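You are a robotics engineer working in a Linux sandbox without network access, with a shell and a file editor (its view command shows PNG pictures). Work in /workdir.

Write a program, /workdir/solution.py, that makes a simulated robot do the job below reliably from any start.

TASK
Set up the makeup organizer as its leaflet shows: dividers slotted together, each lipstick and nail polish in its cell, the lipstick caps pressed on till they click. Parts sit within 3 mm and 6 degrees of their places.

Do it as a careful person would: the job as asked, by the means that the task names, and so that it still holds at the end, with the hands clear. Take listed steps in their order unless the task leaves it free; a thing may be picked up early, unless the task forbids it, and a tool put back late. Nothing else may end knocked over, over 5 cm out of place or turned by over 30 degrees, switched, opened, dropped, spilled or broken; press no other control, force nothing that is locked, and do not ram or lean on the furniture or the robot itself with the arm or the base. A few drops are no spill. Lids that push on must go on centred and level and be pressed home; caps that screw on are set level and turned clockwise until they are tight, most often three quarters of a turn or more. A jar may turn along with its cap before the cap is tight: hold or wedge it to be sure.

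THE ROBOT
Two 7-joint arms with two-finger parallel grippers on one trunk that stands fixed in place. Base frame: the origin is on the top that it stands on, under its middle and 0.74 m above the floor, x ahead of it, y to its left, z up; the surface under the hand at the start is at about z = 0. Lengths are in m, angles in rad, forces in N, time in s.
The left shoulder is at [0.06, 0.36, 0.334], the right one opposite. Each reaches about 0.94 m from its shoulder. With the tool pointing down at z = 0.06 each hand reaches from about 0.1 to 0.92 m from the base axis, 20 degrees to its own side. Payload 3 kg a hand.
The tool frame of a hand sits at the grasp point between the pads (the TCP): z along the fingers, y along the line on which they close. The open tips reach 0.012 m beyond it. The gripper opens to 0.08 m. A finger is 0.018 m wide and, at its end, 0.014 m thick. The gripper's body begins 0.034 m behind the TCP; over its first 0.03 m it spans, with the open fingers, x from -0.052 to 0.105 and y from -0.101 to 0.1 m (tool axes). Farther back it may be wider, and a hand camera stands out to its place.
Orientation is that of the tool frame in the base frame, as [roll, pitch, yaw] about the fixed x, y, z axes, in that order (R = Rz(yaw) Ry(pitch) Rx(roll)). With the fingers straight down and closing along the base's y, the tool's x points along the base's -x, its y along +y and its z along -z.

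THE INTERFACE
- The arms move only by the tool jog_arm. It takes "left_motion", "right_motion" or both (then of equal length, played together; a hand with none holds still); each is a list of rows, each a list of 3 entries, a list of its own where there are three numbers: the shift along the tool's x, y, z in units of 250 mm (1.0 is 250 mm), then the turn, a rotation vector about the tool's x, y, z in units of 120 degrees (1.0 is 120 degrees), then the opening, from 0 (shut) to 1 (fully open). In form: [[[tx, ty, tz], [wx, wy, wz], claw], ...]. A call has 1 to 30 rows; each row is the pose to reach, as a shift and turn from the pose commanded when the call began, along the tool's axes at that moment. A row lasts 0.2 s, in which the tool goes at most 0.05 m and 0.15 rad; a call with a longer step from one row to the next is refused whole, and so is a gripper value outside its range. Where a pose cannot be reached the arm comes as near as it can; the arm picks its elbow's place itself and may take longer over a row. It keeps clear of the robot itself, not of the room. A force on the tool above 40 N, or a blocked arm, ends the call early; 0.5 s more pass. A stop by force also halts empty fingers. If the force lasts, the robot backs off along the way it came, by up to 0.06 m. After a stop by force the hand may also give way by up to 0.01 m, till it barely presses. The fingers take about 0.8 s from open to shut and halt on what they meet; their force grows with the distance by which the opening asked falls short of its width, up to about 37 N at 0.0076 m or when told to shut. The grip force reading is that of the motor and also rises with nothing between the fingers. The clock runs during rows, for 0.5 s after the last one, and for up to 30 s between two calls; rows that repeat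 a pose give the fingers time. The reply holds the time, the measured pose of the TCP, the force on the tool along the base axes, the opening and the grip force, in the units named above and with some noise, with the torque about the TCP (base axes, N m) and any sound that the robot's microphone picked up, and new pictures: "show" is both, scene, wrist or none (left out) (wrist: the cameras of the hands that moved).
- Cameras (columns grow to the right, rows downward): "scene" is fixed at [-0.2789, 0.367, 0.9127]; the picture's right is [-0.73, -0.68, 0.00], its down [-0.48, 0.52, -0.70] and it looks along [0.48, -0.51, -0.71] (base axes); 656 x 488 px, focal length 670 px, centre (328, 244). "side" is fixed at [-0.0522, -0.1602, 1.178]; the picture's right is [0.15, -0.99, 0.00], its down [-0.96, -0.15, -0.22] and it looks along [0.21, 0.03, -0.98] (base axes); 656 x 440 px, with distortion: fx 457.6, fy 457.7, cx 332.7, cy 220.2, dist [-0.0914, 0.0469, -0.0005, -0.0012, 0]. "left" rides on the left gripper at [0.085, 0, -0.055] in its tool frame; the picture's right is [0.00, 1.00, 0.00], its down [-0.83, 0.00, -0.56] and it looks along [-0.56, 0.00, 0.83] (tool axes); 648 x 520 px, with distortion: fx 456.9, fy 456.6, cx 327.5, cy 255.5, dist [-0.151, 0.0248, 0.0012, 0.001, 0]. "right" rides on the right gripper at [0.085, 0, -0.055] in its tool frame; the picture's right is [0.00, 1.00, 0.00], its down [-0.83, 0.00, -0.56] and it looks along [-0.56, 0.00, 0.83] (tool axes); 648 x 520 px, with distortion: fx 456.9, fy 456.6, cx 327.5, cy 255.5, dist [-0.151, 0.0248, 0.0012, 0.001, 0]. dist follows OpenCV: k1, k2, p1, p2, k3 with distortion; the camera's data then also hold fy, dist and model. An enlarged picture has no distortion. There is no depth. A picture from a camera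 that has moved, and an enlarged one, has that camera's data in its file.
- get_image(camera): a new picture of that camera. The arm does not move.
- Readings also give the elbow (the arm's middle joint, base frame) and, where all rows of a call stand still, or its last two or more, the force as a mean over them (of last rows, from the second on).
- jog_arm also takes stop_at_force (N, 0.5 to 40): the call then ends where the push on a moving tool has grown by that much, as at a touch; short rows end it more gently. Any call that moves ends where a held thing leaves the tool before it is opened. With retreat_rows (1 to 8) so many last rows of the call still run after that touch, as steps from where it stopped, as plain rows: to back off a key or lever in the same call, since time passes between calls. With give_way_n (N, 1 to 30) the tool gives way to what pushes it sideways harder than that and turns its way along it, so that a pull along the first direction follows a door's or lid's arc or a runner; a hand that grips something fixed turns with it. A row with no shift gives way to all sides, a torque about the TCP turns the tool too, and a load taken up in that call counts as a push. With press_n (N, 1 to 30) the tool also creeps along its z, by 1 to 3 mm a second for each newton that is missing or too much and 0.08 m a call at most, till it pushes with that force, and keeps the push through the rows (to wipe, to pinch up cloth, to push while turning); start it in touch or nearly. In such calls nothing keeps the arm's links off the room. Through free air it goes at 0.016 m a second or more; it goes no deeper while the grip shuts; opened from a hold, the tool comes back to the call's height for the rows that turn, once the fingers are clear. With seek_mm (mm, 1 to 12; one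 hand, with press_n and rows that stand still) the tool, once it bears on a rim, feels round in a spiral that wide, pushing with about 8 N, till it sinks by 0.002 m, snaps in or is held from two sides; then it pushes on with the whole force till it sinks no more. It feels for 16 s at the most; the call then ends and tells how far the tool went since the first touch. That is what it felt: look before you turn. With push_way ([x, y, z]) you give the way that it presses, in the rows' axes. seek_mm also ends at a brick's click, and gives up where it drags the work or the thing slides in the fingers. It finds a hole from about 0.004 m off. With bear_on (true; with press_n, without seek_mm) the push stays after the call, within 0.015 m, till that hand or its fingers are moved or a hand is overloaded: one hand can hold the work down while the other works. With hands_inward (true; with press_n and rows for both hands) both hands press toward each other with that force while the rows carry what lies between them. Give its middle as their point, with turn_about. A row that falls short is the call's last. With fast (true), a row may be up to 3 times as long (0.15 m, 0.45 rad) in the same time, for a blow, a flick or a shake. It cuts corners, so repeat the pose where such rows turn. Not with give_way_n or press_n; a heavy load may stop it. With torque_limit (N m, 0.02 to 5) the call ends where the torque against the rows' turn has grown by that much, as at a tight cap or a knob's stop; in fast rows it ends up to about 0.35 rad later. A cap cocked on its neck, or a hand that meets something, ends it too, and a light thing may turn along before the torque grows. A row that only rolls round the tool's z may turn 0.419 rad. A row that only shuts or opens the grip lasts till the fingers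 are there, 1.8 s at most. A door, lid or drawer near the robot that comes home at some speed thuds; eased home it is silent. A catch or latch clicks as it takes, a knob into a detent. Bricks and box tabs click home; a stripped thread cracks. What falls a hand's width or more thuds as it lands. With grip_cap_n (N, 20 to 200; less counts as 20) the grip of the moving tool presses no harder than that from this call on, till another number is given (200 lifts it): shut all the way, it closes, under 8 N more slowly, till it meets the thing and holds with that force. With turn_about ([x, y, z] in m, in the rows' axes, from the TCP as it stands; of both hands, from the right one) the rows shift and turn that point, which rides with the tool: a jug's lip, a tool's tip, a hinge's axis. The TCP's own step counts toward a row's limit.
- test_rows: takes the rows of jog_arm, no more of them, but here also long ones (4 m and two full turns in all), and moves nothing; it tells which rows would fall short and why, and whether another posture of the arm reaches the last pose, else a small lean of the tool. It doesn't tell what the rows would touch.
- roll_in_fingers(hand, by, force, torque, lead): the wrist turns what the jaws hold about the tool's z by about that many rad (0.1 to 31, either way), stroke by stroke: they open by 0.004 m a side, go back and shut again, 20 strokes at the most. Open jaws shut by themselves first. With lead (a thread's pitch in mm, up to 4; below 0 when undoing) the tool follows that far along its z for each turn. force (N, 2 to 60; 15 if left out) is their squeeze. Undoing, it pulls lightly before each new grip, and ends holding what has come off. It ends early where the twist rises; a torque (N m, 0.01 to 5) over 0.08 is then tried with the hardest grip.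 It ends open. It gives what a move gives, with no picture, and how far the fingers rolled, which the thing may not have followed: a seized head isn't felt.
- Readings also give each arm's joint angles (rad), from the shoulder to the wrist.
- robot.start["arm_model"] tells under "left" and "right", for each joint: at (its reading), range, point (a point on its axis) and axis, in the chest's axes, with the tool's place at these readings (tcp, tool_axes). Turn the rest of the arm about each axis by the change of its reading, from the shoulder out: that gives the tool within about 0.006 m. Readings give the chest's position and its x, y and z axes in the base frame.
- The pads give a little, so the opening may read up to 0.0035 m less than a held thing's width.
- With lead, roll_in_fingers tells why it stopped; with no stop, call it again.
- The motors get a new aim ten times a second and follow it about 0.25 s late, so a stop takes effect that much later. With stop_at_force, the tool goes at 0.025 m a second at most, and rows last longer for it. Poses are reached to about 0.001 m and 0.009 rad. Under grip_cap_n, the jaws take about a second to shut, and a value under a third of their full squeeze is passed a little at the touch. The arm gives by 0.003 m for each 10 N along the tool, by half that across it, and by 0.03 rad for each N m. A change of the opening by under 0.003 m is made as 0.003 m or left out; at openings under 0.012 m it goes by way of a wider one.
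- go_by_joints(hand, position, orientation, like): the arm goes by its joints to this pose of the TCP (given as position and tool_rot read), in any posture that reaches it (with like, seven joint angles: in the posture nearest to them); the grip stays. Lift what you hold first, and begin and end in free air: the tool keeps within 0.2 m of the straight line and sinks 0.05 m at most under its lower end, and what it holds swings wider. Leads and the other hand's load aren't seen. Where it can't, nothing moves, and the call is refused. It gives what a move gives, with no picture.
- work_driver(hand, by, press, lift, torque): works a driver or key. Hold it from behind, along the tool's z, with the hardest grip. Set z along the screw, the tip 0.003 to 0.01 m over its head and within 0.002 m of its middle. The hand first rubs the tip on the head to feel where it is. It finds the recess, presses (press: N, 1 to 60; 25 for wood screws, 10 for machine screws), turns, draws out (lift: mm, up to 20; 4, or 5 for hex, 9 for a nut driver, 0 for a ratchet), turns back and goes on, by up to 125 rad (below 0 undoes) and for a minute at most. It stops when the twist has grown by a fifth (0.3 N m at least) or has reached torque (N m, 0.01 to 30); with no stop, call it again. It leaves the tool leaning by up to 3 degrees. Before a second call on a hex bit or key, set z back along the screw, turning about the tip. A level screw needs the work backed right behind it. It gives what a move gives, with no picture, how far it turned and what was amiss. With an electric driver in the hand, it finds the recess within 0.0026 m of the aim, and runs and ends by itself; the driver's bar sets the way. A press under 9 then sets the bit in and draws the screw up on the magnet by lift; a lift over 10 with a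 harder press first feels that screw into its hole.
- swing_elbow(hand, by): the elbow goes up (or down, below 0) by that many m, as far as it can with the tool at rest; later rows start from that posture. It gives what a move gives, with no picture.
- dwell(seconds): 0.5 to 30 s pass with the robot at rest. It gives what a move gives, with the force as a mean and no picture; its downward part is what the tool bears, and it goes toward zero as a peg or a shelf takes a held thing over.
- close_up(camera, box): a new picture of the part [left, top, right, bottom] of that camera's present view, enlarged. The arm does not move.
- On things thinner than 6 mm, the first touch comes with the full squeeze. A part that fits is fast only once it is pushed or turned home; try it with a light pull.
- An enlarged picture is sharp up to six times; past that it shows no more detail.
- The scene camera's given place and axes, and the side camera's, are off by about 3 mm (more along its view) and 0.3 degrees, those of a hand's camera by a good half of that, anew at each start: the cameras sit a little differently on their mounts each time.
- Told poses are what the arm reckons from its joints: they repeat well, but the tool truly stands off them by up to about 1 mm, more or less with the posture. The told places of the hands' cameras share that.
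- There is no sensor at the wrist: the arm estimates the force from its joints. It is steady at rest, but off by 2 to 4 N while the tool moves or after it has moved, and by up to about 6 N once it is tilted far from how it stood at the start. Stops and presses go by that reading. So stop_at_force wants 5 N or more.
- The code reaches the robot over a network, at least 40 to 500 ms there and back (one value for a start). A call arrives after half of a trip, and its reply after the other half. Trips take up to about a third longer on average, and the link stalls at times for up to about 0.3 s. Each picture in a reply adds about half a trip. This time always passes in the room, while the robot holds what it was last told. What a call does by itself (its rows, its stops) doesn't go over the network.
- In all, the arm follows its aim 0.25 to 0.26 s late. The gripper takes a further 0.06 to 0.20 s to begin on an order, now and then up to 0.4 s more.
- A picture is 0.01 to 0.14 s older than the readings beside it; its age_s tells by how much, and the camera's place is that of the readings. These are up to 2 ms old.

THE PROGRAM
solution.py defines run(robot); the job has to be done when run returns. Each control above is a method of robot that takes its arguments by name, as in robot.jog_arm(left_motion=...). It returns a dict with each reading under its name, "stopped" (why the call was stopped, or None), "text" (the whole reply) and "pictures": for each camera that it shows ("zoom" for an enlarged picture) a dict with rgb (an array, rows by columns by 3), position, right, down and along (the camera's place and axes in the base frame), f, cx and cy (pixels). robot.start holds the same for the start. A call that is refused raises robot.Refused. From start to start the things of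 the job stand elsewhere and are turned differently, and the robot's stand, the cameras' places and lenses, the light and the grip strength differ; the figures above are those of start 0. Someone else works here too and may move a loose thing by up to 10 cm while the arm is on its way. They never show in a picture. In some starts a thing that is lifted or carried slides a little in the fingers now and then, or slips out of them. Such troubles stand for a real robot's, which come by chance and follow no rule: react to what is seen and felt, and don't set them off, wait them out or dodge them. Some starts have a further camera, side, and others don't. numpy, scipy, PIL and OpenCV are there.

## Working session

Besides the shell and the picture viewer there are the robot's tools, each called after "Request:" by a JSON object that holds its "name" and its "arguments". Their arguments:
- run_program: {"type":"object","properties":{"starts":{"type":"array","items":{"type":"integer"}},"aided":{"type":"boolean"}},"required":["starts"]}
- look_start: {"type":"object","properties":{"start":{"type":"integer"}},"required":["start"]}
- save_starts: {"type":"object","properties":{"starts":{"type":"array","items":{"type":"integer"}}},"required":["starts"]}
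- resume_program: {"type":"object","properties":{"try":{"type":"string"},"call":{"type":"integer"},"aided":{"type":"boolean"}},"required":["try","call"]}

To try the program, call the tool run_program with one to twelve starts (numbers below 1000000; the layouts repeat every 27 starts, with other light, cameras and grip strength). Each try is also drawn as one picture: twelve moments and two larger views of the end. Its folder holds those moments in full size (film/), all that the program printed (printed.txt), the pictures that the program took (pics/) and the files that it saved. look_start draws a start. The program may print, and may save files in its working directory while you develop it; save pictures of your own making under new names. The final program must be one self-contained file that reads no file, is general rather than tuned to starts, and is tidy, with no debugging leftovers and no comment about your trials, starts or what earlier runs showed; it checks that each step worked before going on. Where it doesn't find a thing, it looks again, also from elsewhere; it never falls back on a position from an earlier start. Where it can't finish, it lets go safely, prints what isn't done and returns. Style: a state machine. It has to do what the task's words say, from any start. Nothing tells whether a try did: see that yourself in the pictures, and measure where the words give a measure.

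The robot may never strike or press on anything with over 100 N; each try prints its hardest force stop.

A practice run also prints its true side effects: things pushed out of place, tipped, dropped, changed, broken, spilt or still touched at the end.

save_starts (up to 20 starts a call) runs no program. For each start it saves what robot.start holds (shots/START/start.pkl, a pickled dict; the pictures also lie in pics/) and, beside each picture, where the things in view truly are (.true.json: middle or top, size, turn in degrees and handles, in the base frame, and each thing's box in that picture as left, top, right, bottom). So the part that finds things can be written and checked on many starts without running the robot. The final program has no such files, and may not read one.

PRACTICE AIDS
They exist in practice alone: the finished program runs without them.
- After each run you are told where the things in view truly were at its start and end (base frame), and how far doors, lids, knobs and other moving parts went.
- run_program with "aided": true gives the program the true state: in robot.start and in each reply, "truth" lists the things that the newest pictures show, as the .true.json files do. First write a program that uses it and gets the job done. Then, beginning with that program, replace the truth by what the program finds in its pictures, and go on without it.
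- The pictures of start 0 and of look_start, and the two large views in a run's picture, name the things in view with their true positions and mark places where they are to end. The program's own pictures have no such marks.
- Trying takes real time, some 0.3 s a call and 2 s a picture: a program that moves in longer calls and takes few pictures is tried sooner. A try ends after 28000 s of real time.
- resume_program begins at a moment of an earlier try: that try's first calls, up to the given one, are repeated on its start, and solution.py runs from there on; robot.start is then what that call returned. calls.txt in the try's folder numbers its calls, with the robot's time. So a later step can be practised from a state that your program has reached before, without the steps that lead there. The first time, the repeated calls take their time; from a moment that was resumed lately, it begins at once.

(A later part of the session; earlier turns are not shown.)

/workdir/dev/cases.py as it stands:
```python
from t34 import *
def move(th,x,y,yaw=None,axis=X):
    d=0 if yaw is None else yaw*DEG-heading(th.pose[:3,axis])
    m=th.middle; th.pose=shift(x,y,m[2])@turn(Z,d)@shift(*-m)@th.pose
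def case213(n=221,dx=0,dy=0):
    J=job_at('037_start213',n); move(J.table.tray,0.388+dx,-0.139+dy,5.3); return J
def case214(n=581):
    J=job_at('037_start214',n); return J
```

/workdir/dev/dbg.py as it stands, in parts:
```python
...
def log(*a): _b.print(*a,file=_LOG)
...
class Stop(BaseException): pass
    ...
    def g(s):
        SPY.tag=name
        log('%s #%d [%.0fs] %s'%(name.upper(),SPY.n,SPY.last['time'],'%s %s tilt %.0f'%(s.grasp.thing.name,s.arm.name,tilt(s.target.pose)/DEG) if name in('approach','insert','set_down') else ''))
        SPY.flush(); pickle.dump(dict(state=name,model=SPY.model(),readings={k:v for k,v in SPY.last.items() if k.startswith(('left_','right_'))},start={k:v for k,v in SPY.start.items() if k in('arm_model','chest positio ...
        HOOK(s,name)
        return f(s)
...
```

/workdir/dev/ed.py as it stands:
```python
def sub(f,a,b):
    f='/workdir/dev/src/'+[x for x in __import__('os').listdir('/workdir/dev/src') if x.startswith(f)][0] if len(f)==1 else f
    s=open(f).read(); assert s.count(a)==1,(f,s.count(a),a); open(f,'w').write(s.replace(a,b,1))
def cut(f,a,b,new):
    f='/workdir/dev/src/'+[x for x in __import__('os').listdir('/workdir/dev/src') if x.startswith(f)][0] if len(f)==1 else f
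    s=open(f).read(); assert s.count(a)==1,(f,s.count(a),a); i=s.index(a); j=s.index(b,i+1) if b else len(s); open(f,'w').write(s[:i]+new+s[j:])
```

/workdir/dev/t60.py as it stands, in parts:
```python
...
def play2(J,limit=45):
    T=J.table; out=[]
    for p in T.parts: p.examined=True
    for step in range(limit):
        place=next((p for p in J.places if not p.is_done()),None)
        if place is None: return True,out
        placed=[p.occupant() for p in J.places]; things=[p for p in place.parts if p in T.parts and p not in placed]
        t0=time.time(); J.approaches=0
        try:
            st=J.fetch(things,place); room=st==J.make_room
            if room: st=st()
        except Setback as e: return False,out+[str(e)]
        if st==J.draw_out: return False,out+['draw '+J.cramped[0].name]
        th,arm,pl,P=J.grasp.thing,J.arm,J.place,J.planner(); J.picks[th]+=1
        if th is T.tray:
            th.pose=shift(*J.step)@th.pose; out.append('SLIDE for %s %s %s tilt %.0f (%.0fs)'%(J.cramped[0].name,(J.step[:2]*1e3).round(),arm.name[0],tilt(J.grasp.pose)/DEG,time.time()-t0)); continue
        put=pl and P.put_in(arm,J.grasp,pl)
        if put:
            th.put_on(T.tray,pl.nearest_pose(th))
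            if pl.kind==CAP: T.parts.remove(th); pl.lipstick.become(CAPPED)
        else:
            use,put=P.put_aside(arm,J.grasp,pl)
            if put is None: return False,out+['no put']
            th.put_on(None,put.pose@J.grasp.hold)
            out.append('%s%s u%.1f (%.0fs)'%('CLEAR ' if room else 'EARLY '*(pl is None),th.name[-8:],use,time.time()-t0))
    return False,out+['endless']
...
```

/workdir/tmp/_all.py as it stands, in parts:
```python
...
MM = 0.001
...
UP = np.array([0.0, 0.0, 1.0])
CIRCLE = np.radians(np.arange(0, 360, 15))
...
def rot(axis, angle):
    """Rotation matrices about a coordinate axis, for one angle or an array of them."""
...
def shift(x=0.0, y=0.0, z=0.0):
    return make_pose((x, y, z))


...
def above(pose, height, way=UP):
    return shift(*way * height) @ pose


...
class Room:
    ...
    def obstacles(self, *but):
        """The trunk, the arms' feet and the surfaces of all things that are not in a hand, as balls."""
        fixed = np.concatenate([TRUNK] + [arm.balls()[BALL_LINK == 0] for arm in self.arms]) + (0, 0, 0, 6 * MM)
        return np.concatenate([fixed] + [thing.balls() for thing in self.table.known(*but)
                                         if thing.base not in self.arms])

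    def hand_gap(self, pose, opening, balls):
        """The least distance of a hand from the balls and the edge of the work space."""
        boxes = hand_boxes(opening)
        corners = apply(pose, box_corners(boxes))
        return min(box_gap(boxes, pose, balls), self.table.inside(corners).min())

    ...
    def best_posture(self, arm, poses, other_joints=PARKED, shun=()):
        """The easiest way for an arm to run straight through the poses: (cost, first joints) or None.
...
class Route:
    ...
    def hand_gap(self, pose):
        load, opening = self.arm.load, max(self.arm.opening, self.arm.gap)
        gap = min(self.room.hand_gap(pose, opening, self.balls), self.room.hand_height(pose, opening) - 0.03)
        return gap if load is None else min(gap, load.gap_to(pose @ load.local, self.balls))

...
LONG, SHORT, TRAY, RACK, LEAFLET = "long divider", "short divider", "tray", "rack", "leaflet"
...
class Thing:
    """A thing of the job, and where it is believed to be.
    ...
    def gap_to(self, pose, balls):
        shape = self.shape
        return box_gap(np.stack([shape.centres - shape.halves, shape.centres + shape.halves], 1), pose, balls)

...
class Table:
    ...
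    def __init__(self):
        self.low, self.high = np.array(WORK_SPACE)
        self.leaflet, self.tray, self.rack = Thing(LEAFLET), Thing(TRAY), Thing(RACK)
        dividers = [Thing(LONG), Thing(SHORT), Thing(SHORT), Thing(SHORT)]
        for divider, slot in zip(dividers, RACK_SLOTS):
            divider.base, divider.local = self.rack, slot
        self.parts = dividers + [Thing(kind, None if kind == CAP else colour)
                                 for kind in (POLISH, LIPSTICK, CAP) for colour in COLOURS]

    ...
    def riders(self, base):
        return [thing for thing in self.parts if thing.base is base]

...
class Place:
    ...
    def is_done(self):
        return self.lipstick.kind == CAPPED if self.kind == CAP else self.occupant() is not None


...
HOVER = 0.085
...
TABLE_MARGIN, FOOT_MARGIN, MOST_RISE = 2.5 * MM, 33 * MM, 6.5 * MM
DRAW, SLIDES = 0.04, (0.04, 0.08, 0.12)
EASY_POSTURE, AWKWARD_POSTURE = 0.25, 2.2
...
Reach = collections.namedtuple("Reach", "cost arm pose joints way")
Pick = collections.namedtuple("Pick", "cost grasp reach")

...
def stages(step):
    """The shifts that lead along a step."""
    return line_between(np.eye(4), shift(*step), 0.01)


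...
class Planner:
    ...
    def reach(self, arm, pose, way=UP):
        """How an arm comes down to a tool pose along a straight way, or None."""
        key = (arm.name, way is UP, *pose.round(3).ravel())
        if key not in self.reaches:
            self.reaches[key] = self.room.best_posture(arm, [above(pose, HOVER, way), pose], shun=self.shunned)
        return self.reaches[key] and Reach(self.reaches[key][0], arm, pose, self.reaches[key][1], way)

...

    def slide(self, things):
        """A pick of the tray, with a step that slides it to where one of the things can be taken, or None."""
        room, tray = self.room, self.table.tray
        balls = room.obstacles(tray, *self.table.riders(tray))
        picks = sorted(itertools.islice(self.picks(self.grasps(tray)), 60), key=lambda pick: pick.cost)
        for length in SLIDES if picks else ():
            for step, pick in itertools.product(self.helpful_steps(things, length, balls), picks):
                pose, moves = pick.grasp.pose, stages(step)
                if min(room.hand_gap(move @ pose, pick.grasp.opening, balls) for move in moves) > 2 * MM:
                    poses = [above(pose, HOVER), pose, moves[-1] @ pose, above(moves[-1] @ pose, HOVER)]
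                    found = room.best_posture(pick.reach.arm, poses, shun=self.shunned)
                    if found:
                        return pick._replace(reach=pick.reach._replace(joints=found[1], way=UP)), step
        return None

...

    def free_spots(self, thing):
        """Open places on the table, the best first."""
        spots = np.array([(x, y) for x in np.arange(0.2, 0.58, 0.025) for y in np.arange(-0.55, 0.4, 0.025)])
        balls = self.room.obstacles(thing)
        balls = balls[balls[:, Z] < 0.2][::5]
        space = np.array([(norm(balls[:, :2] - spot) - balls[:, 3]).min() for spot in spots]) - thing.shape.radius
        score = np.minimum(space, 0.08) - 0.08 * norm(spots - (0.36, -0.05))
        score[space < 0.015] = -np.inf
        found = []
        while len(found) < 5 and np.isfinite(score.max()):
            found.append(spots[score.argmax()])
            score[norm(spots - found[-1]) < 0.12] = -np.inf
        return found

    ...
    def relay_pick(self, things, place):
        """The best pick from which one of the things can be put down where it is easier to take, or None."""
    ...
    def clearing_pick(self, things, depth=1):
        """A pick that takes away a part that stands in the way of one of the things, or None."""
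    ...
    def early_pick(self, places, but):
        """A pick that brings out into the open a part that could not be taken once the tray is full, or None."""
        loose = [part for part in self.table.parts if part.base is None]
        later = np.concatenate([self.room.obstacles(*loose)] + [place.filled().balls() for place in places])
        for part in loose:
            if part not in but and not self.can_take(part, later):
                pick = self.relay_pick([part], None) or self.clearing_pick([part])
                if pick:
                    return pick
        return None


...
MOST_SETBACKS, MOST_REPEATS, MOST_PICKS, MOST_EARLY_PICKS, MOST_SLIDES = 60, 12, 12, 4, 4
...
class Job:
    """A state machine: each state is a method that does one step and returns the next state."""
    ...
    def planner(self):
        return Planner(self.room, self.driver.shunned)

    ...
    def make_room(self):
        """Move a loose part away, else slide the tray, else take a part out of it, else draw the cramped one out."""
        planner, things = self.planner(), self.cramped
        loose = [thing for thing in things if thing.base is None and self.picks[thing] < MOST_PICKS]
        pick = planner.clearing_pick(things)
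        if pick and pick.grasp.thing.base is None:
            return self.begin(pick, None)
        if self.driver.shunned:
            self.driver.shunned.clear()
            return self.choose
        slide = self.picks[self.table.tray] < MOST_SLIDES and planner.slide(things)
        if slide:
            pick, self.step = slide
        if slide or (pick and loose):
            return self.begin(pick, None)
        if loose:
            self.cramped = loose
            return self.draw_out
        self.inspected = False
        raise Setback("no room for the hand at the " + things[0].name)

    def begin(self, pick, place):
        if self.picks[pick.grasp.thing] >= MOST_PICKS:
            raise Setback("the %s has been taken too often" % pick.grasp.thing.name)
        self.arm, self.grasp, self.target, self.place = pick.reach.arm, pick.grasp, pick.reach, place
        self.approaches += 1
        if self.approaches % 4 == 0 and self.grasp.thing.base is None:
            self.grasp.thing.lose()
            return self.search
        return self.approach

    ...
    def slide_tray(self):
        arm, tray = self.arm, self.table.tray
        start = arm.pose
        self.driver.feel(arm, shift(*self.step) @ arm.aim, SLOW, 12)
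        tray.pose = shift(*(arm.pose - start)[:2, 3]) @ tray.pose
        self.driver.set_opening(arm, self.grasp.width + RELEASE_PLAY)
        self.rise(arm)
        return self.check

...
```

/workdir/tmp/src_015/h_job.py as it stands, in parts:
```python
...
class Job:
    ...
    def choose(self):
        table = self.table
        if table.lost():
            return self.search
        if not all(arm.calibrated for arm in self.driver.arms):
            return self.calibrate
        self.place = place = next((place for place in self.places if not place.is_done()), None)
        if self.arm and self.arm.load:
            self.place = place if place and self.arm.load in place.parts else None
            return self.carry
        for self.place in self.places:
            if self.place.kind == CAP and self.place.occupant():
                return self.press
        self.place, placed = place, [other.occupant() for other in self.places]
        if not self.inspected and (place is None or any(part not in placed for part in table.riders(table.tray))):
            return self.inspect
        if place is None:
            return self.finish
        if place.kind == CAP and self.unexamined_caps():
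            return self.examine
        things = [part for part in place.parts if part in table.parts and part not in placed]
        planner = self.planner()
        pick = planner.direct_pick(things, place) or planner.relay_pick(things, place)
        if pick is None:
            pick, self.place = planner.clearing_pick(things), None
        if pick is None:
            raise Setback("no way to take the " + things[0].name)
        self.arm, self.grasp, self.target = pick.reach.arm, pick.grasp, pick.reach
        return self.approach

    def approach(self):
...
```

```bash
cd /workdir/dev; export OMP_NUM_THREADS=1; cat > /tmp/e.py <<'E'
from ed import *
sub('g','DRAW, SLIDES = 0.04, (0.04, 0.08, 0.12)','DRAW, SLIDES = 0.04, (0.042, 0.025)')
sub('g','Pick = collections.namedtuple("Pick", "cost grasp reach")','Pick = collections.namedtuple("Pick", "cost grasp reach step", defaults=[None])')
cut('g','    def slide(self, things):','    def free_spots','''    def sliding_pick(self, things):
        """A pick that slides the tray to where one of the things can be taken, or that prepares for it, or None."""
        room, tray = self.room, self.table.tray
        balls = room.obstacles(tray, *self.table.riders(tray))
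        steps = self.helpful_steps(things, balls)
        if not steps:
            return None
        picks = sorted(itertools.islice(self.picks(self.grasps(tray)), 60), key=lambda pick: pick.cost)
        for step, pick in itertools.product(steps, picks):
            pose, moves = pick.grasp.pose, stages(step)
            if min(room.hand_gap(move @ pose, pick.grasp.opening, balls) for move in moves) > 2 * MM:
                poses = [above(pose, HOVER), pose, moves[-1] @ pose, above(moves[-1] @ pose, HOVER)]
                found = room.best_posture(pick.reach.arm, poses, shun=self.shunned)
                if found:
                    return pick._replace(reach=pick.reach._replace(joints=found[1], way=UP), step=step)
        return self.clearing_pick([tray], 0)

    def helpful_steps(self, things, balls):
        """The steps of the tray that let one of the things be taken, the best first. None leads far from its place."""
        tray, start, found = self.table.tray, self.table.tray.pose, []
        least_gap = min(tray.gap_to(start, balls) - 1 * MM, 5 * MM)
        for length, way in itertools.product(SLIDES, rot(Z, CIRCLE[::2])[..., X]):
            step = length * way - self.table.tray_shift
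            if min(tray.gap_to(move @ start, balls) for move in stages(step)) > least_gap:
                tray.pose = shift(*step) @ start
                grasps = sorted((grasp for thing in things for grasp in self.grasps(thing)), key=lambda g: g.cost)
                if any(self.picks(grasps)):
                    found.append((len(grasps), step))
                tray.pose = start
        return [step for _, step in sorted(found, key=lambda option: -option[0])]

''')
sub('g','pick = self.relay_pick([part], None) or self.clearing_pick([part])\n','pick = self.relay_pick([part], None) or self.clearing_pick([part]) or self.sliding_pick([part])\n')
sub('f','''        dividers = [Thing(LONG)''','''        self.tray_shift = np.zeros(3)
        dividers = [Thing(LONG)''')
cut('h','''        slide = self.picks[self.table.tray]''','''        if loose:''','''        slide = self.picks[self.table.tray] < MOST_SLIDES and planner.sliding_pick(things)
        if slide or (pick and loose):
            return self.begin(slide or pick, None)
''')
sub('h','''        self.arm, self.grasp, self.target, self.place = pick.reach.arm, pick.grasp, pick.reach, place
''','''        self.arm, self.grasp, self.target = pick.reach.arm, pick.grasp, pick.reach
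        self.place, self.step = place, pick.step
''')
sub('h','''        tray.pose = shift(*(arm.pose - start)[:2, 3]) @ tray.pose
''','''        step = (arm.pose - start)[:3, 3] * (1, 1, 0)
        tray.pose = shift(*step) @ tray.pose
        self.table.tray_shift += step
''')
sub('t60.py','th.pose=shift(*J.step)@th.pose; out.append(\'SLIDE for %s %s %s tilt %.0f (%.0fs)\'%(J.cramped[0].name,','th.pose=shift(*J.step)@th.pose; T.tray_shift+=J.step; out.append(\'SLIDE for %s %s %s tilt %.0f (%.0fs)\'%(room and J.cramped[0].name,')
E
./py /tmp/e.py; cat off.py; cat py; ./py t60.py 213 214 166 168 160
```

```text
from t20 import *
from show import _load
_d=open('/workdir/dev/dbg.py').read(); exec(_d[_d.index('def _resume'):_d.index('_mh=Table')])
class Fake:
    Refused=KeyError
    def __init__(s,st): s.start={**START,**st}
def job_at(run,n):
    d=glob.glob('/workdir/runs/%s'%run)[0]
    R=pickle.load(open(d+'/s%04d.pkl'%n,'rb'))
    st=R.get('readings') or getpic(run,max(k for k in allpics(run) if k<=n))['state']
    J=Job(Fake({**st,**R['start']})); J.all=J.table.things; _resume(J,R); return J
def topview(J,f='/workdir/tmp/m.png',extra=()):
    im=np.full((1000,900,3),255,np.uint8); px=lambda p:(int(450-p[1]*1000*0.55+-100),int(900-p[0]*1000*1.1))
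    px=lambda p:(int(380-p[1]*600),int(800-p[0]*600))
    for b in TRUNK: cv2.circle(im,px(b),int(b[3]*600),(200,200,200),1)
    for a in J.driver.arms:
        for b in a.balls(): cv2.circle(im,px(b),int(b[3]*600),(230,200,200),1)
    for t in J.table.known():
        for p in t.skin: cv2.circle(im,px(p),1,(0,0,0),-1)
    cv2.imwrite(f,im)
#!/bin/bash
cd /workdir/dev; PYTHONPATH=.:$PYTHONPATH python3 "$@"
213 (True, ['SLIDE for short divider [-21. -36.] l tilt 0 (7s)', 'tick cap u2.0 (19s)'])
214 (True, ['CLEAR lipstick u2.0 (37s)', 'EARLY lipstick u2.0 (33s)', 'SLIDE for False [ 0. 42.] l tilt 12 (25s)', 'tick cap u2.0 (9s)'])
166 (False, ['draw purple lipstick'])
168 (True, ['CLEAR l polish u2.0 (35s)', 'SLIDE for False [-21.  36.] r tilt 25 (14s)', 'l polish u1.0 (45s)', 'l polish u2.0 (9s)'])
160 (True, ['CLEAR l polish u2.0 (31s)', 'EARLY lipstick u2.0 (5s)', 'EARLY lipstick u2.0 (6s)', 'EARLY l polish u2.0 (2s)', 'l polish u1.0 (23s)', 'l polish u2.0 (7s)'])
```

```bash
cd /workdir/dev; cat > exp14.py <<'E'

FORCE=[0,3,9]; _fetch=Job.fetch; Job.forcing=False
def fetch(s,things,place):
    done=sum(p.is_done() for p in s.places)
    if FORCE and (done>=FORCE[0] or s.forcing) and s.picks[s.table.tray]<4:
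        pick=s.planner().sliding_pick(things)
        log('FORCED',done,pick and (pick.grasp.thing.name,pick.step))
        s.forcing=bool(pick) and pick.step is None
        if not s.forcing: FORCE.pop(0)
        if pick: return s.begin(pick,None)
    return _fetch(s,things,place)
Job.fetch=fetch
E
./build.sh src/*.py dbg.py exp14.py; awk 'length>120' src/*.py; cat src/c_drive.py | sed -n 1,129p
```

```text
# ---------------------------------------------------------------- moving and taking pictures

CAMERA_MOUNT = shift(0.085, 0, -0.055) @ turn(Y, -34.2 * DEG) @ turn(Z, 90 * DEG)
ROW_SHIFT, ROW_TURN, MOST_ROWS = 0.25, 120 * DEG, 30
FINE_PIXEL = 0.12 * MM


class Driver:
    """The robot's controls, in terms of poses."""

    def __init__(self, robot, table):
        self.robot = robot
        self.arms = [Arm(name, robot.start) for name in ("left", "right")]
        self.room = Room(self.arms, table)
        self.shunned = []
        self.reply = None
        self.take(robot.start)
        for arm in self.arms:
            arm.aim = arm.pose

    def take(self, reply):
        self.reply = reply
        for arm in self.arms:
            arm.read(reply)
        for arm in self.arms:
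            if arm.load is not None and arm.gap < 0.4 * arm.held_gap:
                dropped, arm.load, arm.aim = arm.load, None, arm.pose
                dropped.lose()
                raise Setback("the %s slipped out of the fingers" % dropped.name)

    @staticmethod
    def rows(arm, twists):
        return [[(twist[:3] / ROW_SHIFT).tolist(), (twist[3:] / ROW_TURN).tolist(), arm.opening / FULL_OPENING]
                for twist in twists]

    def jog(self, arm, goal, step=0.03, pause=0, **options):
        """Move straight to a pose, so far in each row. Tells whether the hand arrived."""
        twist = twist_between(arm.aim, goal)
        count = max(1, math.ceil(max(norm(twist[:3]) / step, norm(twist[3:]) / 0.12)))
        if count + pause > MOST_ROWS:
            return (self.jog(arm, arm.aim @ twist_pose(twist / 2), step, **options)
                    and self.jog(arm, goal, step, pause, **options))
        twists = [twist * min(k / count, 1) for k in range(1, count + pause + 1)]
        self.take(self.robot.jog_arm(**{arm.name + "_motion": self.rows(arm, twists)}, **options))
        text = self.reply["text"]
        arrived = not self.reply["stopped"] and "out of reach" not in text
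        if "on the row's line" in text:
            done = twist_between(arm.aim, arm.pose)[:3] @ twist[:3] / max(norm(twist[:3]) ** 2, 1e-12)
            arm.aim = arm.aim @ twist_pose(twist * np.clip(done, 0, 1))
        else:
            arm.aim = goal if arrived else arm.pose
        return arrived

    def feel(self, arm, goal, step, force):
        """Move slowly towards a pose till something pushes back. Tells whether the hand got there."""
        return self.jog(arm, goal, step, stop_at_force=force)

    def set_opening(self, arm, opening, **options):
        arm.opening = float(np.clip(opening, 0, FULL_OPENING))
        self.jog(arm, arm.aim, pause=2, **options)

    def travel(self, arm, joints):
        """Go through free air to a posture."""
        for attempt in range(3):
            if arm.is_near(joints, 2 * MM):
                return
            steps = Route(self.room, arm, joints, attempt).steps()
            if steps is None:
                break
            if all(self.go_by_joints(arm, step) for step in steps):
                return
        self.shunned.append((arm.name, joints))
        raise Setback("the %s arm found no way" % arm.name)

    def go_by_joints(self, arm, joints):
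        """Go to a nearby posture; where the robot will not, lead the tool the same way. Tells whether it is there."""
        pose = arm.tool_at(joints)
        try:
            self.take(self.robot.go_by_joints(
                hand=arm.name, position=pose[:3, 3].tolist(), like=joints.tolist(),
                orientation=Rotation.from_matrix(pose[:3, :3]).as_euler("xyz").tolist()))
            arrived = not self.reply["stopped"] and norm(arm.pose[:3, 3] - pose[:3, 3]) < 5 * MM
            arm.aim = pose if arrived else arm.pose
        except self.robot.Refused:
            arrived = all(self.jog(arm, between) for between in arm.tool_at(np.linspace(arm.joints, joints, 4)[1:]))
        return arrived and arm.is_near(joints, 0.06)

    def park(self, arm):
        if not arm.is_near(PARKED, 0.06):
            self.travel(arm, PARKED)

    def bring(self, arm, joints):
        """Get the other arm out of the way, then go to a posture."""
        self.park(self.room.other(arm))
        self.travel(arm, joints)

    def try_to_bring(self, arm, joints):
        load = arm.load
        try:
            self.bring(arm, joints)
        except Setback:
            if arm.load is not load:
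                raise
            return False
        return True

    def picture(self, arm):
        return self.view(arm, self.robot.get_image(camera=arm.name)["pictures"][arm.name])

    def close_up(self, view, points):
        """An enlarged picture of the part of a view, just taken, that holds these points."""
        pixels = np.clip(view.project(points), 0, view.size)
        low, high = pixels.min(0), pixels.max(0)
        share = max(((high - low + 30) / view.size).max(), FINE_PIXEL / view.pixel_size(points.mean(0)))
        half = view.size / 2 * min(share, 1)
        middle = np.clip((low + high) / 2, half, view.size - half)
        box = np.concatenate([middle - half, middle + half]).round().astype(int).tolist()
        return self.view(view.arm, self.robot.close_up(camera=view.arm.name, box=box)["pictures"]["zoom"])

    def view(self, arm, data):
        return View(data, arm, np.concatenate([TRUNK, arm.balls()[BALL_LINK <= 1], self.room.other(arm).balls()]))


def viewing_pose(point, distance, yaw, pitch):
    """The tool pose at which the hand's camera looks at a point; at 34 degrees of pitch it looks straight down."""
    rotation = (turn(Z, yaw) @ TOOL_DOWN @ turn(Y, pitch) @ CAMERA_MOUNT)[:3, :3]
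    return make_pose(point, rotation) @ shift(z=-distance) @ inverse(CAMERA_MOUNT)
```

Request:
{"name": "run_program", "arguments": {"starts": [224,225,226,227], "aided": true}}

```text
start 224: the program ran to its end; ended at 1645 s after 882 calls; force stops 0; side effects: none; picture: runs/038_start224/film.png
truly, at the start (base frame, m): makeup organizer middle [0.283, 0.03, 0.017], turned -86.0 degrees; long divider middle [0.419, 0.204, 0.022], turned -82.0 degrees; short divider middle [0.379, 0.199, 0.022], turned -82.0 degrees; short divider middle [0.34, 0.193, 0.022], turned -82.0 degrees; short divider middle [0.3, 0.188, 0.022], turned -82.0 degrees; red lipstick middle [0.269, -0.342, 0.033], turned -158.0 degrees; red nail polish middle [0.458, 0.054, 0.036], turned -58.0 degrees; pink lipstick middle [0.459, -0.055, 0.033], turned 87.0 degrees; pink nail polish middle [0.257, -0.16, 0.036], turned -97.0 degrees; orange lipstick middle [0.21, -0.325, 0.033], turned -20.0 degrees; orange nail polish middle [0.387, -0.241, 0.036], turned -76.0 degrees; purple lipstick middle [0.392, 0.071, 0.033], turned 91.0 degrees; purple nail polish middle [0.355, -0.332, 0.036], turned -39.0 degrees; lipstick cap middle [0.209, -0.105, 0.012], turned 94.0 degrees; lipstick cap middle [0.386, -0.004, 0.012], turned -147.0 degrees; lipstick cap middle [0.361, -0.43, 0.012], turned 114.0 degrees
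truly, at the end (base frame, m): makeup organizer middle [0.267, 0.048, 0.017], turned -86.0 degrees; long divider middle [0.263, 0.048, 0.024], turned -86.0 degrees; short divider middle [0.264, 0.088, 0.024], turned 4.0 degrees; short divider middle [0.269, 0.009, 0.024], turned 4.0 degrees; short divider middle [0.267, 0.049, 0.024], turned 4.0 degrees; red lipstick middle [0.244, 0.106, 0.043], turned 116.0 degrees; red nail polish middle [0.278, 0.11, 0.046], turned -87.0 degrees; pink lipstick middle [0.245, 0.068, 0.043], turned 150.0 degrees; pink nail polish middle [0.281, 0.069, 0.046], turned -86.0 degrees; orange lipstick middle [0.249, 0.026, 0.043], turned -107.0 degrees; orange nail polish middle [0.284, 0.03, 0.046], turned -87.0 degrees; purple lipstick middle [0.25, -0.012, 0.043], turned 109.0 degrees; purple nail polish middle [0.286, -0.01, 0.046], turned -86.0 degrees; lipstick cap middle [0.245, 0.068, 0.063], turned -57.0 degrees; lipstick cap middle [0.244, 0.106, 0.063], turned 52.0 degrees; lipstick cap middle [0.249, 0.026, 0.063], turned -57.0 degrees
END t=1644 real=1590 setbacks=0

start 225: the program ran to its end; ended at 1683 s after 882 calls; force stops 0; side effects: none; picture: runs/038_start225/film.png
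truly, at the start (base frame, m): makeup organizer middle [0.288, -0.089, 0.017], turned 48.0 degrees; long divider middle [0.38, 0.177, 0.022], turned -60.0 degrees; short divider middle [0.345, 0.158, 0.022], turned -60.0 degrees; short divider middle [0.31, 0.138, 0.022], turned -60.0 degrees; short divider middle [0.276, 0.118, 0.022], turned -60.0 degrees; red lipstick middle [0.529, -0.388, 0.033], turned -83.0 degrees; red nail polish middle [0.45, -0.038, 0.036], turned -5.0 degrees; pink lipstick middle [0.46, -0.12, 0.033], turned 175.0 degrees; pink nail polish middle [0.352, -0.317, 0.036], turned -147.0 degrees; orange lipstick middle [0.328, -0.573, 0.033], turned -131.0 degrees; orange nail polish middle [0.353, -0.427, 0.036], turned 9.0 degrees; purple lipstick middle [0.248, -0.38, 0.033], turned 143.0 degrees; purple nail polish middle [0.144, -0.138, 0.036], turned 114.0 degrees; lipstick cap middle [0.233, -0.545, 0.012], turned -163.0 degrees; lipstick cap middle [0.295, -0.431, 0.012], turned 173.0 degrees; lipstick cap middle [0.226, -0.302, 0.012], turned -168.0 degrees
truly, at the end (base frame, m): makeup organizer middle [0.278, -0.118, 0.017], turned 49.0 degrees; long divider middle [0.281, -0.12, 0.024], turned 49.0 degrees; short divider middle [0.279, -0.118, 0.024], turned 139.0 degrees; short divider middle [0.253, -0.148, 0.024], turned 139.0 degrees; short divider middle [0.305, -0.087, 0.024], turned 139.0 degrees; red lipstick middle [0.255, -0.175, 0.043], turned 40.0 degrees; red nail polish middle [0.226, -0.152, 0.046], turned 49.0 degrees; pink lipstick middle [0.281, -0.145, 0.043], turned 119.0 degrees; pink nail polish middle [0.253, -0.123, 0.046], turned -41.0 degrees; orange lipstick middle [0.306, -0.117, 0.043],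 turned -7.0 degrees; orange nail polish middle [0.28, -0.092, 0.046], turned 139.0 degrees; purple lipstick middle [0.333, -0.087, 0.043], turned 177.0 degrees; purple nail polish middle [0.307, -0.062, 0.046], turned 139.0 degrees; lipstick cap middle [0.281, -0.145, 0.063], turned 19.0 degrees; lipstick cap middle [0.333, -0.087, 0.063], turned -11.0 degrees; lipstick cap middle [0.306, -0.117, 0.063], turned 33.0 degrees
END t=1683 real=1680 setbacks=0

start 226: the program ran to its end; ended at 1649 s after 882 calls; force stops 0; side effects: none; picture: runs/038_start226/film.png
truly, at the start (base frame, m): makeup organizer middle [0.337, 0.002, 0.017], turned -89.0 degrees; long divider middle [0.499, 0.233, 0.022], turned -113.0 degrees; short divider middle [0.462, 0.248, 0.022], turned -113.0 degrees; short divider middle [0.426, 0.264, 0.022], turned -113.0 degrees; short divider middle [0.389, 0.279, 0.022], turned -113.0 degrees; red lipstick middle [0.219, -0.333, 0.033], turned 70.0 degrees; red nail polish middle [0.271, 0.161, 0.036], turned -38.0 degrees; pink lipstick middle [0.385, -0.194, 0.033], turned -153.0 degrees; pink nail polish middle [0.277, -0.163, 0.036], turned 3.0 degrees; orange lipstick middle [0.179, -0.09, 0.033], turned 157.0 degrees; orange nail polish middle [0.208, 0.058, 0.036], turned -131.0 degrees; purple lipstick middle [0.403, -0.261, 0.033], turned -9.0 degrees; purple nail polish middle [0.292, -0.263, 0.036], turned -21.0 degrees; lipstick cap middle [0.23, -0.034, 0.012], turned 17.0 degrees; lipstick cap middle [0.428, -0.102, 0.012], turned 28.0 degrees; lipstick cap middle [0.161, -0.147, 0.012], turned 153.0 degrees
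truly, at the end (base frame, m): makeup organizer middle [0.338, 0.043, 0.017], turned -89.0 degrees; long divider middle [0.334, 0.043, 0.024], turned -89.0 degrees; short divider middle [0.338, 0.043, 0.024], turned 1.0 degrees; short divider middle [0.339, 0.003, 0.024], turned 1.0 degrees; short divider middle [0.338, 0.083, 0.024], turned 1.0 degrees; red lipstick middle [0.319, 0.102, 0.043], turned 26.0 degrees; red nail polish middle [0.355, 0.104, 0.046], turned -178.0 degrees; pink lipstick middle [0.319, 0.064, 0.043], turned -122.0 degrees; pink nail polish middle [0.354, 0.064, 0.046], turned 92.0 degrees; orange lipstick middle [0.319, 0.023, 0.043], turned -172.0 degrees; orange nail polish middle [0.355, 0.023, 0.046], turned 0.0 degrees; purple lipstick middle [0.32, -0.017, 0.043], turned 127.0 degrees; purple nail polish middle [0.356, -0.017, 0.046], turned 1.0 degrees; lipstick cap middle [0.32, -0.017, 0.063], turned -54.0 degrees; lipstick cap middle [0.319, 0.023, 0.063], turned -77.0 degrees; lipstick cap middle [0.319, 0.064, 0.063], turned -58.0 degrees
END t=1648 real=1750 setbacks=0

start 227: the program ran to its end; ended at 1792 s after 890 calls; force stops 0; side effects: none; picture: runs/038_start227/film.png
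truly, at the start (base frame, m): makeup organizer middle [0.254, -0.073, 0.017], turned -69.0 degrees; long divider middle [0.319, 0.138, 0.022], turned -96.0 degrees; short divider middle [0.279, 0.143, 0.022], turned -96.0 degrees; short divider middle [0.24, 0.147, 0.022], turned -96.0 degrees; short divider middle [0.2, 0.152, 0.022], turned -96.0 degrees; red lipstick middle [0.24, -0.426, 0.033], turned 122.0 degrees; red nail polish middle [0.461, -0.066, 0.036], turned -43.0 degrees; pink lipstick middle [0.39, -0.359, 0.033], turned 82.0 degrees; pink nail polish middle [0.177, -0.246, 0.036], turned -139.0 degrees; orange lipstick middle [0.296, -0.25, 0.033], turned -39.0 degrees; orange nail polish middle [0.448, -0.372, 0.036], turned 25.0 degrees; purple lipstick middle [0.328, -0.386, 0.033], turned -20.0 degrees; purple nail polish middle [0.533, -0.478, 0.036], turned 146.0 degrees; lipstick cap middle [0.35, -0.508, 0.012], turned 158.0 degrees; lipstick cap middle [0.379, -0.249, 0.012], turned 4.0 degrees; lipstick cap middle [0.385, -0.035, 0.012], turned 98.0 degrees
truly, at the end (base frame, m): makeup organizer middle [0.273, -0.037, 0.017], turned -69.0 degrees; long divider middle [0.269, -0.039, 0.024], turned -69.0 degrees; short divider middle [0.288, -0.075, 0.024], turned 21.0 degrees; short divider middle [0.273, -0.037, 0.024], turned 21.0 degrees; short divider middle [0.259, 0.0, 0.024], turned 21.0 degrees; red lipstick middle [0.233, 0.011, 0.043], turned 173.0 degrees; red nail polish middle [0.265, 0.024, 0.046], turned 18.0 degrees; pink lipstick middle [0.247, -0.026, 0.043], turned -77.0 degrees; pink nail polish middle [0.28, -0.014, 0.046], turned -158.0 degrees; orange lipstick middle [0.262, -0.063, 0.043], turned -137.0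 degrees; orange nail polish middle [0.295, -0.051, 0.046], turned 111.0 degrees; purple lipstick middle [0.275, -0.101, 0.043], turned -119.0 degrees; purple nail polish middle [0.309, -0.087, 0.046], turned -160.0 degrees; lipstick cap middle [0.275, -0.101, 0.063], turned 78.0 degrees; lipstick cap middle [0.247, -0.026, 0.063], turned 81.0 degrees; lipstick cap middle [0.233, 0.011, 0.063], turned 66.0 degrees
setback: the long divider did not go in
setback: the lipstick cap did not go in
END t=1792 real=1743 setbacks=2
```

```bash
cd /workdir/dev; for s in 224 225 226 227; do echo == $s; grep -n "FORCED" ../runs/038_start$s/log.txt; done; grep -n "SLIDE_TRAY" -B8 -A12 ../runs/038_start224/log.txt | cut -c1-200 | head -90
```

```text
== 224
29:FORCED 0 ('tray', array([-0.036,  0.021,  0.   ]))
230:FORCED 3 ('tray', array([0.   , 0.001, 0.   ]))
598:FORCED 9 ('tray', array([0.073, 0.001, 0.   ]))
== 225
29:FORCED 0 ('tray', array([0.042, 0.   , 0.   ]))
230:FORCED 3 ('tray', array([-0.064, -0.037,  0.   ]))
598:FORCED 9 ('tray', array([0.063, 0.037, 0.   ]))
== 226
29:FORCED 0 ('tray', array([0.036, 0.021, 0.   ]))
230:FORCED 3 ('tray', array([0.001, 0.   , 0.   ]))
672:FORCED 9 ('tray', array([-0.036,  0.021,  0.   ]))
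== 227
29:FORCED 0 ('tray', array([-0.042,  0.   ,  0.   ]))
258:FORCED 3 ('tray', array([-0.001,  0.   ,  0.   ]))
627:FORCED 9 ('tray', array([0.063, 0.036, 0.   ]))
38-    #94 picture
39-      fit tray s=0.64 d[0.0 0.1 -0.2](-0.0) vs truth [0.4 -0.7 -0.7] tilt 0/0
40-    #95 picture
41-      fit tray s=0.66 d[0.0 0.1 -0.1](0.0) vs truth [0.5 -0.6 -0.7] tilt 0/0
42-    #96 173.7 jog r p[241.2 87.1 70.4] F[0.5, 1.1, 1.1] gap 28.1/0 
43-GRIP #96 [174s] 
44-    #97 176.8 jog r p[241.3 87.2 35.5] F[-0.2, 0.7, 1.1] gap 28.1/0 
45-    #98 178.5 jog r p[241.2 87.1 35.5] F[-0.6, 1.1, 1.0] gap 10.0/27 
46:SLIDE_TRAY #98 [178s] 
47-    #99 182.2 jog r p[204.7 107.4 34.9] F[1.3, -3.8, 1.4] gap 10.0/27 
48-    #100 184.3 jog r p[204.7 107.5 34.8] F[1.0, -0.5, 0.0] gap 17.0/0 
49-    #101 187.2 jog r p[205.1 107.9 64.5] F[-0.1, -0.1, -1.5] gap 17.0/0 
50-    #102 188.7 jog r p[204.7 107.3 119.5] F[-0.4, -0.3, 0.0] gap 17.0/0 
51-CHECK #102 [189s] 
52-    #103 picture
53-      fit tray s=0.70 d[-0.2 -1.1 0.1](-0.1) vs truth [-0.2 -1.5 -0.7] tilt 0/0
54-    #104 picture
55-      fit tray s=0.69 d[-0.0 0.0 0.2](0.0) vs truth [-0.3 -1.4 -0.5] tilt 0/0
56-CHOOSE #104 [189s] 
57-APPROACH #104 [189s] long divider right tilt 0
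58-    #105 191.9 jog r p[204.7 107.6 119.4] F[-0.4, -0.3, 0.1] gap 21.8/0 
--
239-    #215 picture
240-      fit tray s=0.69 d[0.2 -0.3 0.0](0.1) vs truth [-0.1 -1.2 -0.6] tilt 0/0
241-    #216 picture
242-      fit tray s=0.73 d[0.0 -0.1 -0.1](-0.0) vs truth [-0.1 -1.3 -0.7] tilt 0/0
243-    #217 382.1 jog r p[282.8 110.2 69.7] F[-2.0, 0.6, 0.9] gap 28.1/0 
244-GRIP #217 [382s] 
245-    #218 385.2 jog r p[282.6 110.2 34.4] F[-1.2, 0.4, 1.8] gap 28.1/0 
246-    #219 386.9 jog r p[282.6 110.2 34.6] F[-1.0, 0.7, 1.8] gap 10.0/27 
247:SLIDE_TRAY #219 [387s] 
248-    #220 387.8 jog r p[282.6 110.2 34.6] F[-1.2, 0.1, 1.8] gap 10.0/28 
249-    #221 389.4 jog r p[282.6 110.2 34.6] F[-1.2, 0.4, 1.7] gap 17.0/0 
250-    #222 392.1 jog r p[283.0 110.5 64.9] F[-1.4, -0.4, -1.0] gap 17.0/0 
251-    #223 393.6 jog r p[282.2 110.3 120.3] F[-0.4, -0.6, -2.0] gap 17.0/0 
252-CHECK #223 [394s] 
253-    #224 picture
254-      fit tray s=0.76 d[-0.3 0.1 0.1](-0.1) vs truth [-0.4 -1.1 -0.6] tilt 0/0
255-    #225 picture
256-      fit tray s=0.74 d[-0.0 0.0 0.3](-0.0) vs truth [-0.5 -1.1 -0.3] tilt 0/0
257-CHOOSE #225 [394s] 
258-APPROACH #225 [394s] short divider right tilt 0
259-    #226 396.5 jog r p[282.3 110.4 120.2] F[-0.4, -0.7, -2.1] gap 21.8/0 
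--
607-    #482 picture
608-      fit tray s=0.72 d[-0.6 0.1 -0.1](0.2) vs truth [0.1 -0.4 -0.7] tilt 0/0
609-    #483 picture
610-      fit tray s=0.72 d[-0.0 0.0 0.1](-0.0) vs truth [0.1 -0.4 -0.5] tilt 0/0
611-    #484 909.0 jog r p[267.8 -33.6 70.3] F[0.1, 0.6, 2.5] gap 18.9/0 
612-GRIP #484 [909s] 
613-    #485 912.1 jog r p[267.6 -34.1 35.6] F[0.0, 1.6, 1.2] gap 18.9/0 
614-    #486 913.6 jog r p[267.6 -34.0 35.7] F[0.0, 1.6, 1.8] gap 10.0/27 
615:SLIDE_TRAY #486 [914s] 
616-    #487 916.1 jog r p[288.6 -33.7 35.4] F[1.7, -1.3, 1.6] gap 10.0/26 stopped in row 9 (right hand): the force on the tool changed by as much as was asked; the commanded pose now lies on the row'
617-    #488 917.6 jog r p[287.5 -33.2 35.2] F[0.4, 0.4, 0.4] gap 17.0/0 
618-    #489 920.3 jog r p[288.0 -33.3 65.4] F[-0.7, 0.4, -1.3] gap 17.0/0 
619-    #490 921.9 jog r p[287.3 -33.8 120.2] F[0.6, 0.3, 0.1] gap 17.0/0 
620-CHECK #490 [922s] 
621-    #491 picture
622-      fit tray s=0.74 d[-0.4 -0.9 -0.2](0.0) vs truth [0.6 0.0 -0.7] tilt 0/0
623-    #492 picture
624-      fit tray s=0.71 d[0.1 -0.0 0.2](0.0) vs truth [0.7 0.0 -0.6] tilt 0/0
625-CHOOSE #492 [922s] 
626-APPROACH #492 [922s] lipstick cap left tilt 0
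627-    #493 933.0 jog l p[375.3 684.0 349.9] F[-0.9, 1.1, 0.7] gap 42.2/0 
```

```bash
cd /workdir/dev; for s in 224 225 226 227; do echo == $s; grep -A1 -B1 "SLIDE_TRAY" ../runs/038_start$s/log.txt | grep -v SLIDE | grep -v '^--' | cut -c1-170; done; grep -n "#487" ../runs/038_start224/log.txt; sed -n 598,606p ../runs/038_start224/log.txt | cut -c1-160; ls ../runs/038_start224/pics | sed -n '/48[0-9]/p;/49[0-2]/p'; cat show.py | head -30
```

```text
== 224
    #98 178.5 jog r p[241.2 87.1 35.5] F[-0.6, 1.1, 1.0] gap 10.0/27 
    #99 182.2 jog r p[204.7 107.4 34.9] F[1.3, -3.8, 1.4] gap 10.0/27 
    #219 386.9 jog r p[282.6 110.2 34.6] F[-1.0, 0.7, 1.8] gap 10.0/27 
    #220 387.8 jog r p[282.6 110.2 34.6] F[-1.2, 0.1, 1.8] gap 10.0/28 
    #486 913.6 jog r p[267.6 -34.0 35.7] F[0.0, 1.6, 1.8] gap 10.0/27 
    #487 916.1 jog r p[288.6 -33.7 35.4] F[1.7, -1.3, 1.6] gap 10.0/26 stopped in row 9 (right hand): the force on the tool changed by as much as was asked; the commanded
== 225
    #88 164.0 jog l p[276.1 -159.4 35.1] F[0.6, -4.3, 2.1] gap 9.9/28 
    #89 168.6 jog l p[319.0 -158.9 35.4] F[-0.7, 0.3, 0.0] gap 9.9/29 
    #222 408.4 jog l p[373.1 -15.6 34.9] F[-2.6, 0.6, 3.0] gap 9.9/29 
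    #223 414.1 jog l p[309.7 -52.6 34.7] F[1.8, 2.7, 2.0] gap 9.9/29 
    #489 935.9 jog r p[310.1 -52.8 34.6] F[0.6, 0.8, -0.1] gap 9.9/29 
    #490 937.9 jog r p[322.3 -44.9 34.6] F[1.8, 2.0, -0.9] gap 9.9/29 stopped in row 7 (right hand): the force on the tool changed by as much as was asked; the commanded 
== 226
    #85 142.4 jog l p[378.2 -56.7 34.5] F[-0.6, -0.1, 2.6] gap 9.9/43 
    #86 145.8 jog l p[413.9 -36.0 34.2] F[-3.1, -1.8, 1.9] gap 9.9/42 
    #220 393.7 jog l p[392.3 -60.5 34.9] F[-2.5, 0.7, 5.0] gap 9.9/44 
    #221 394.5 jog l p[393.0 -60.4 34.9] F[-1.8, -2.1, 2.8] gap 9.9/43 
    #534 1001.3 jog r p[391.1 -60.9 35.0] F[-0.8, -5.1, 4.3] gap 9.9/43 
    #535 1004.9 jog r p[355.7 -39.8 35.0] F[1.9, -3.9, 1.0] gap 9.9/43 
== 227
    #82 160.3 jog l p[311.8 -115.3 34.8] F[-0.9, 0.9, 0.1] gap 9.7/42 
    #83 164.0 jog l p[270.4 -115.5 34.7] F[1.5, 0.9, 1.7] gap 9.7/43 
    #240 495.4 jog l p[269.9 -115.4 34.9] F[-1.8, 2.5, 1.3] gap 9.7/43 
    #241 496.4 jog l p[269.5 -115.1 34.9] F[-0.5, 2.0, 2.1] gap 9.7/42 
    #515 1076.9 jog l p[255.6 -144.8 35.1] F[-0.6, -2.7, 0.1] gap 9.7/44 
    #516 1082.7 jog l p[317.6 -108.8 35.2] F[-5.9, -1.3, 2.0] gap 9.7/43 
616:    #487 916.1 jog r p[288.6 -33.7 35.4] F[1.7, -1.3, 1.6] gap 10.0/26 stopped in row 9 (right hand): the force on the tool changed by as much as was asked; the commanded pose now lies on the row's line, as far along as the tool got
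FORCED 9 ('tray', array([0.073, 0.001, 0.   ]))
APPROACH #475 [866s] tray right tilt 12
    #476 898.7 jog r p[223.9 105.0 173.0] F[-0.6, -0.7, -0.8] gap 18.9/0 
    #478 picture
      fit tray s=0.73 d[0.5 0.6 -0.3](-0.2) vs truth [0.6 -0.5 -0.9] tilt 0/0
    #479 picture
      fit tray s=0.71 d[0.1 0.0 0.3](0.0) vs truth [0.7 -0.5 -0.6] tilt 0/0
    #480 903.1 jog r p[267.3 -34.1 119.5] F[0.2, 0.7, -0.3] gap 18.9/0 
    #481 907.2 jog r p[267.7 -33.6 70.1] F[0.1, 0.7, 2.6] gap 18.9/0 
480_zoom.json
480_zoom.png
483_right.json
483_right.png
484_zoom.json
484_zoom.png
491_right.json
491_right.png
492_zoom.json
492_zoom.png
from lib import *
import sys
_d=open('/workdir/dev/dbg.py').read(); exec(_d[_d.index('def _load'):_d.index('def _resume')])
def restore(p,which='after'):
    arms=mkarms(); m=p[which]; T=Table()
    _load(T,T.things,arms,m)
    return T,mkview(p,arms),arms
def getpic(run,n):
    p=pickle.load(open(glob.glob('/workdir/runs/%s/p%04d.pkl'%(run,int(n)))[0],'rb')); p['rgb']=cv2.imdecode(p['png'],1)[:,:,::-1].copy(); return p
if __name__=='__main__':
    ims=[];labs=[]; run=sys.argv[1]
    for a in sys.argv[2:]:
        if '_' in a: run=a; continue
        a=a.split(':'); n=a[0].rstrip('br'); p=getpic(run,n); T,v,arms=restore(p,'before' if 'b' in a[0] else 'after')
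        box=tuple(map(int,a[1].split(','))) if len(a)>1 else (0,0,648,520)
        ims.append(overlay(v,[] if 'r' in a[0] else [t for t in T.known() if t.kind!=LEAFLET],box=box,k=700/(box[2]-box[0]))); labs.append(a[0]+' '+p['tag'])
    mont(ims,'/workdir/tmp/m.png',min(len(ims),2 if len(ims)<5 else 3),1 if len(ims)<5 else 0.75,labs)
```

```bash
cd /workdir/dev; grep -n "SLIDE_TRAY #489" -B8 -A8 ../runs/038_start225/log.txt | grep picture; python3 show.py 038_start224 482 491 038_start225 485 494
```

```text
607-    #485 picture
609-    #486 picture
621-    #494 picture
623-    #495 picture
```

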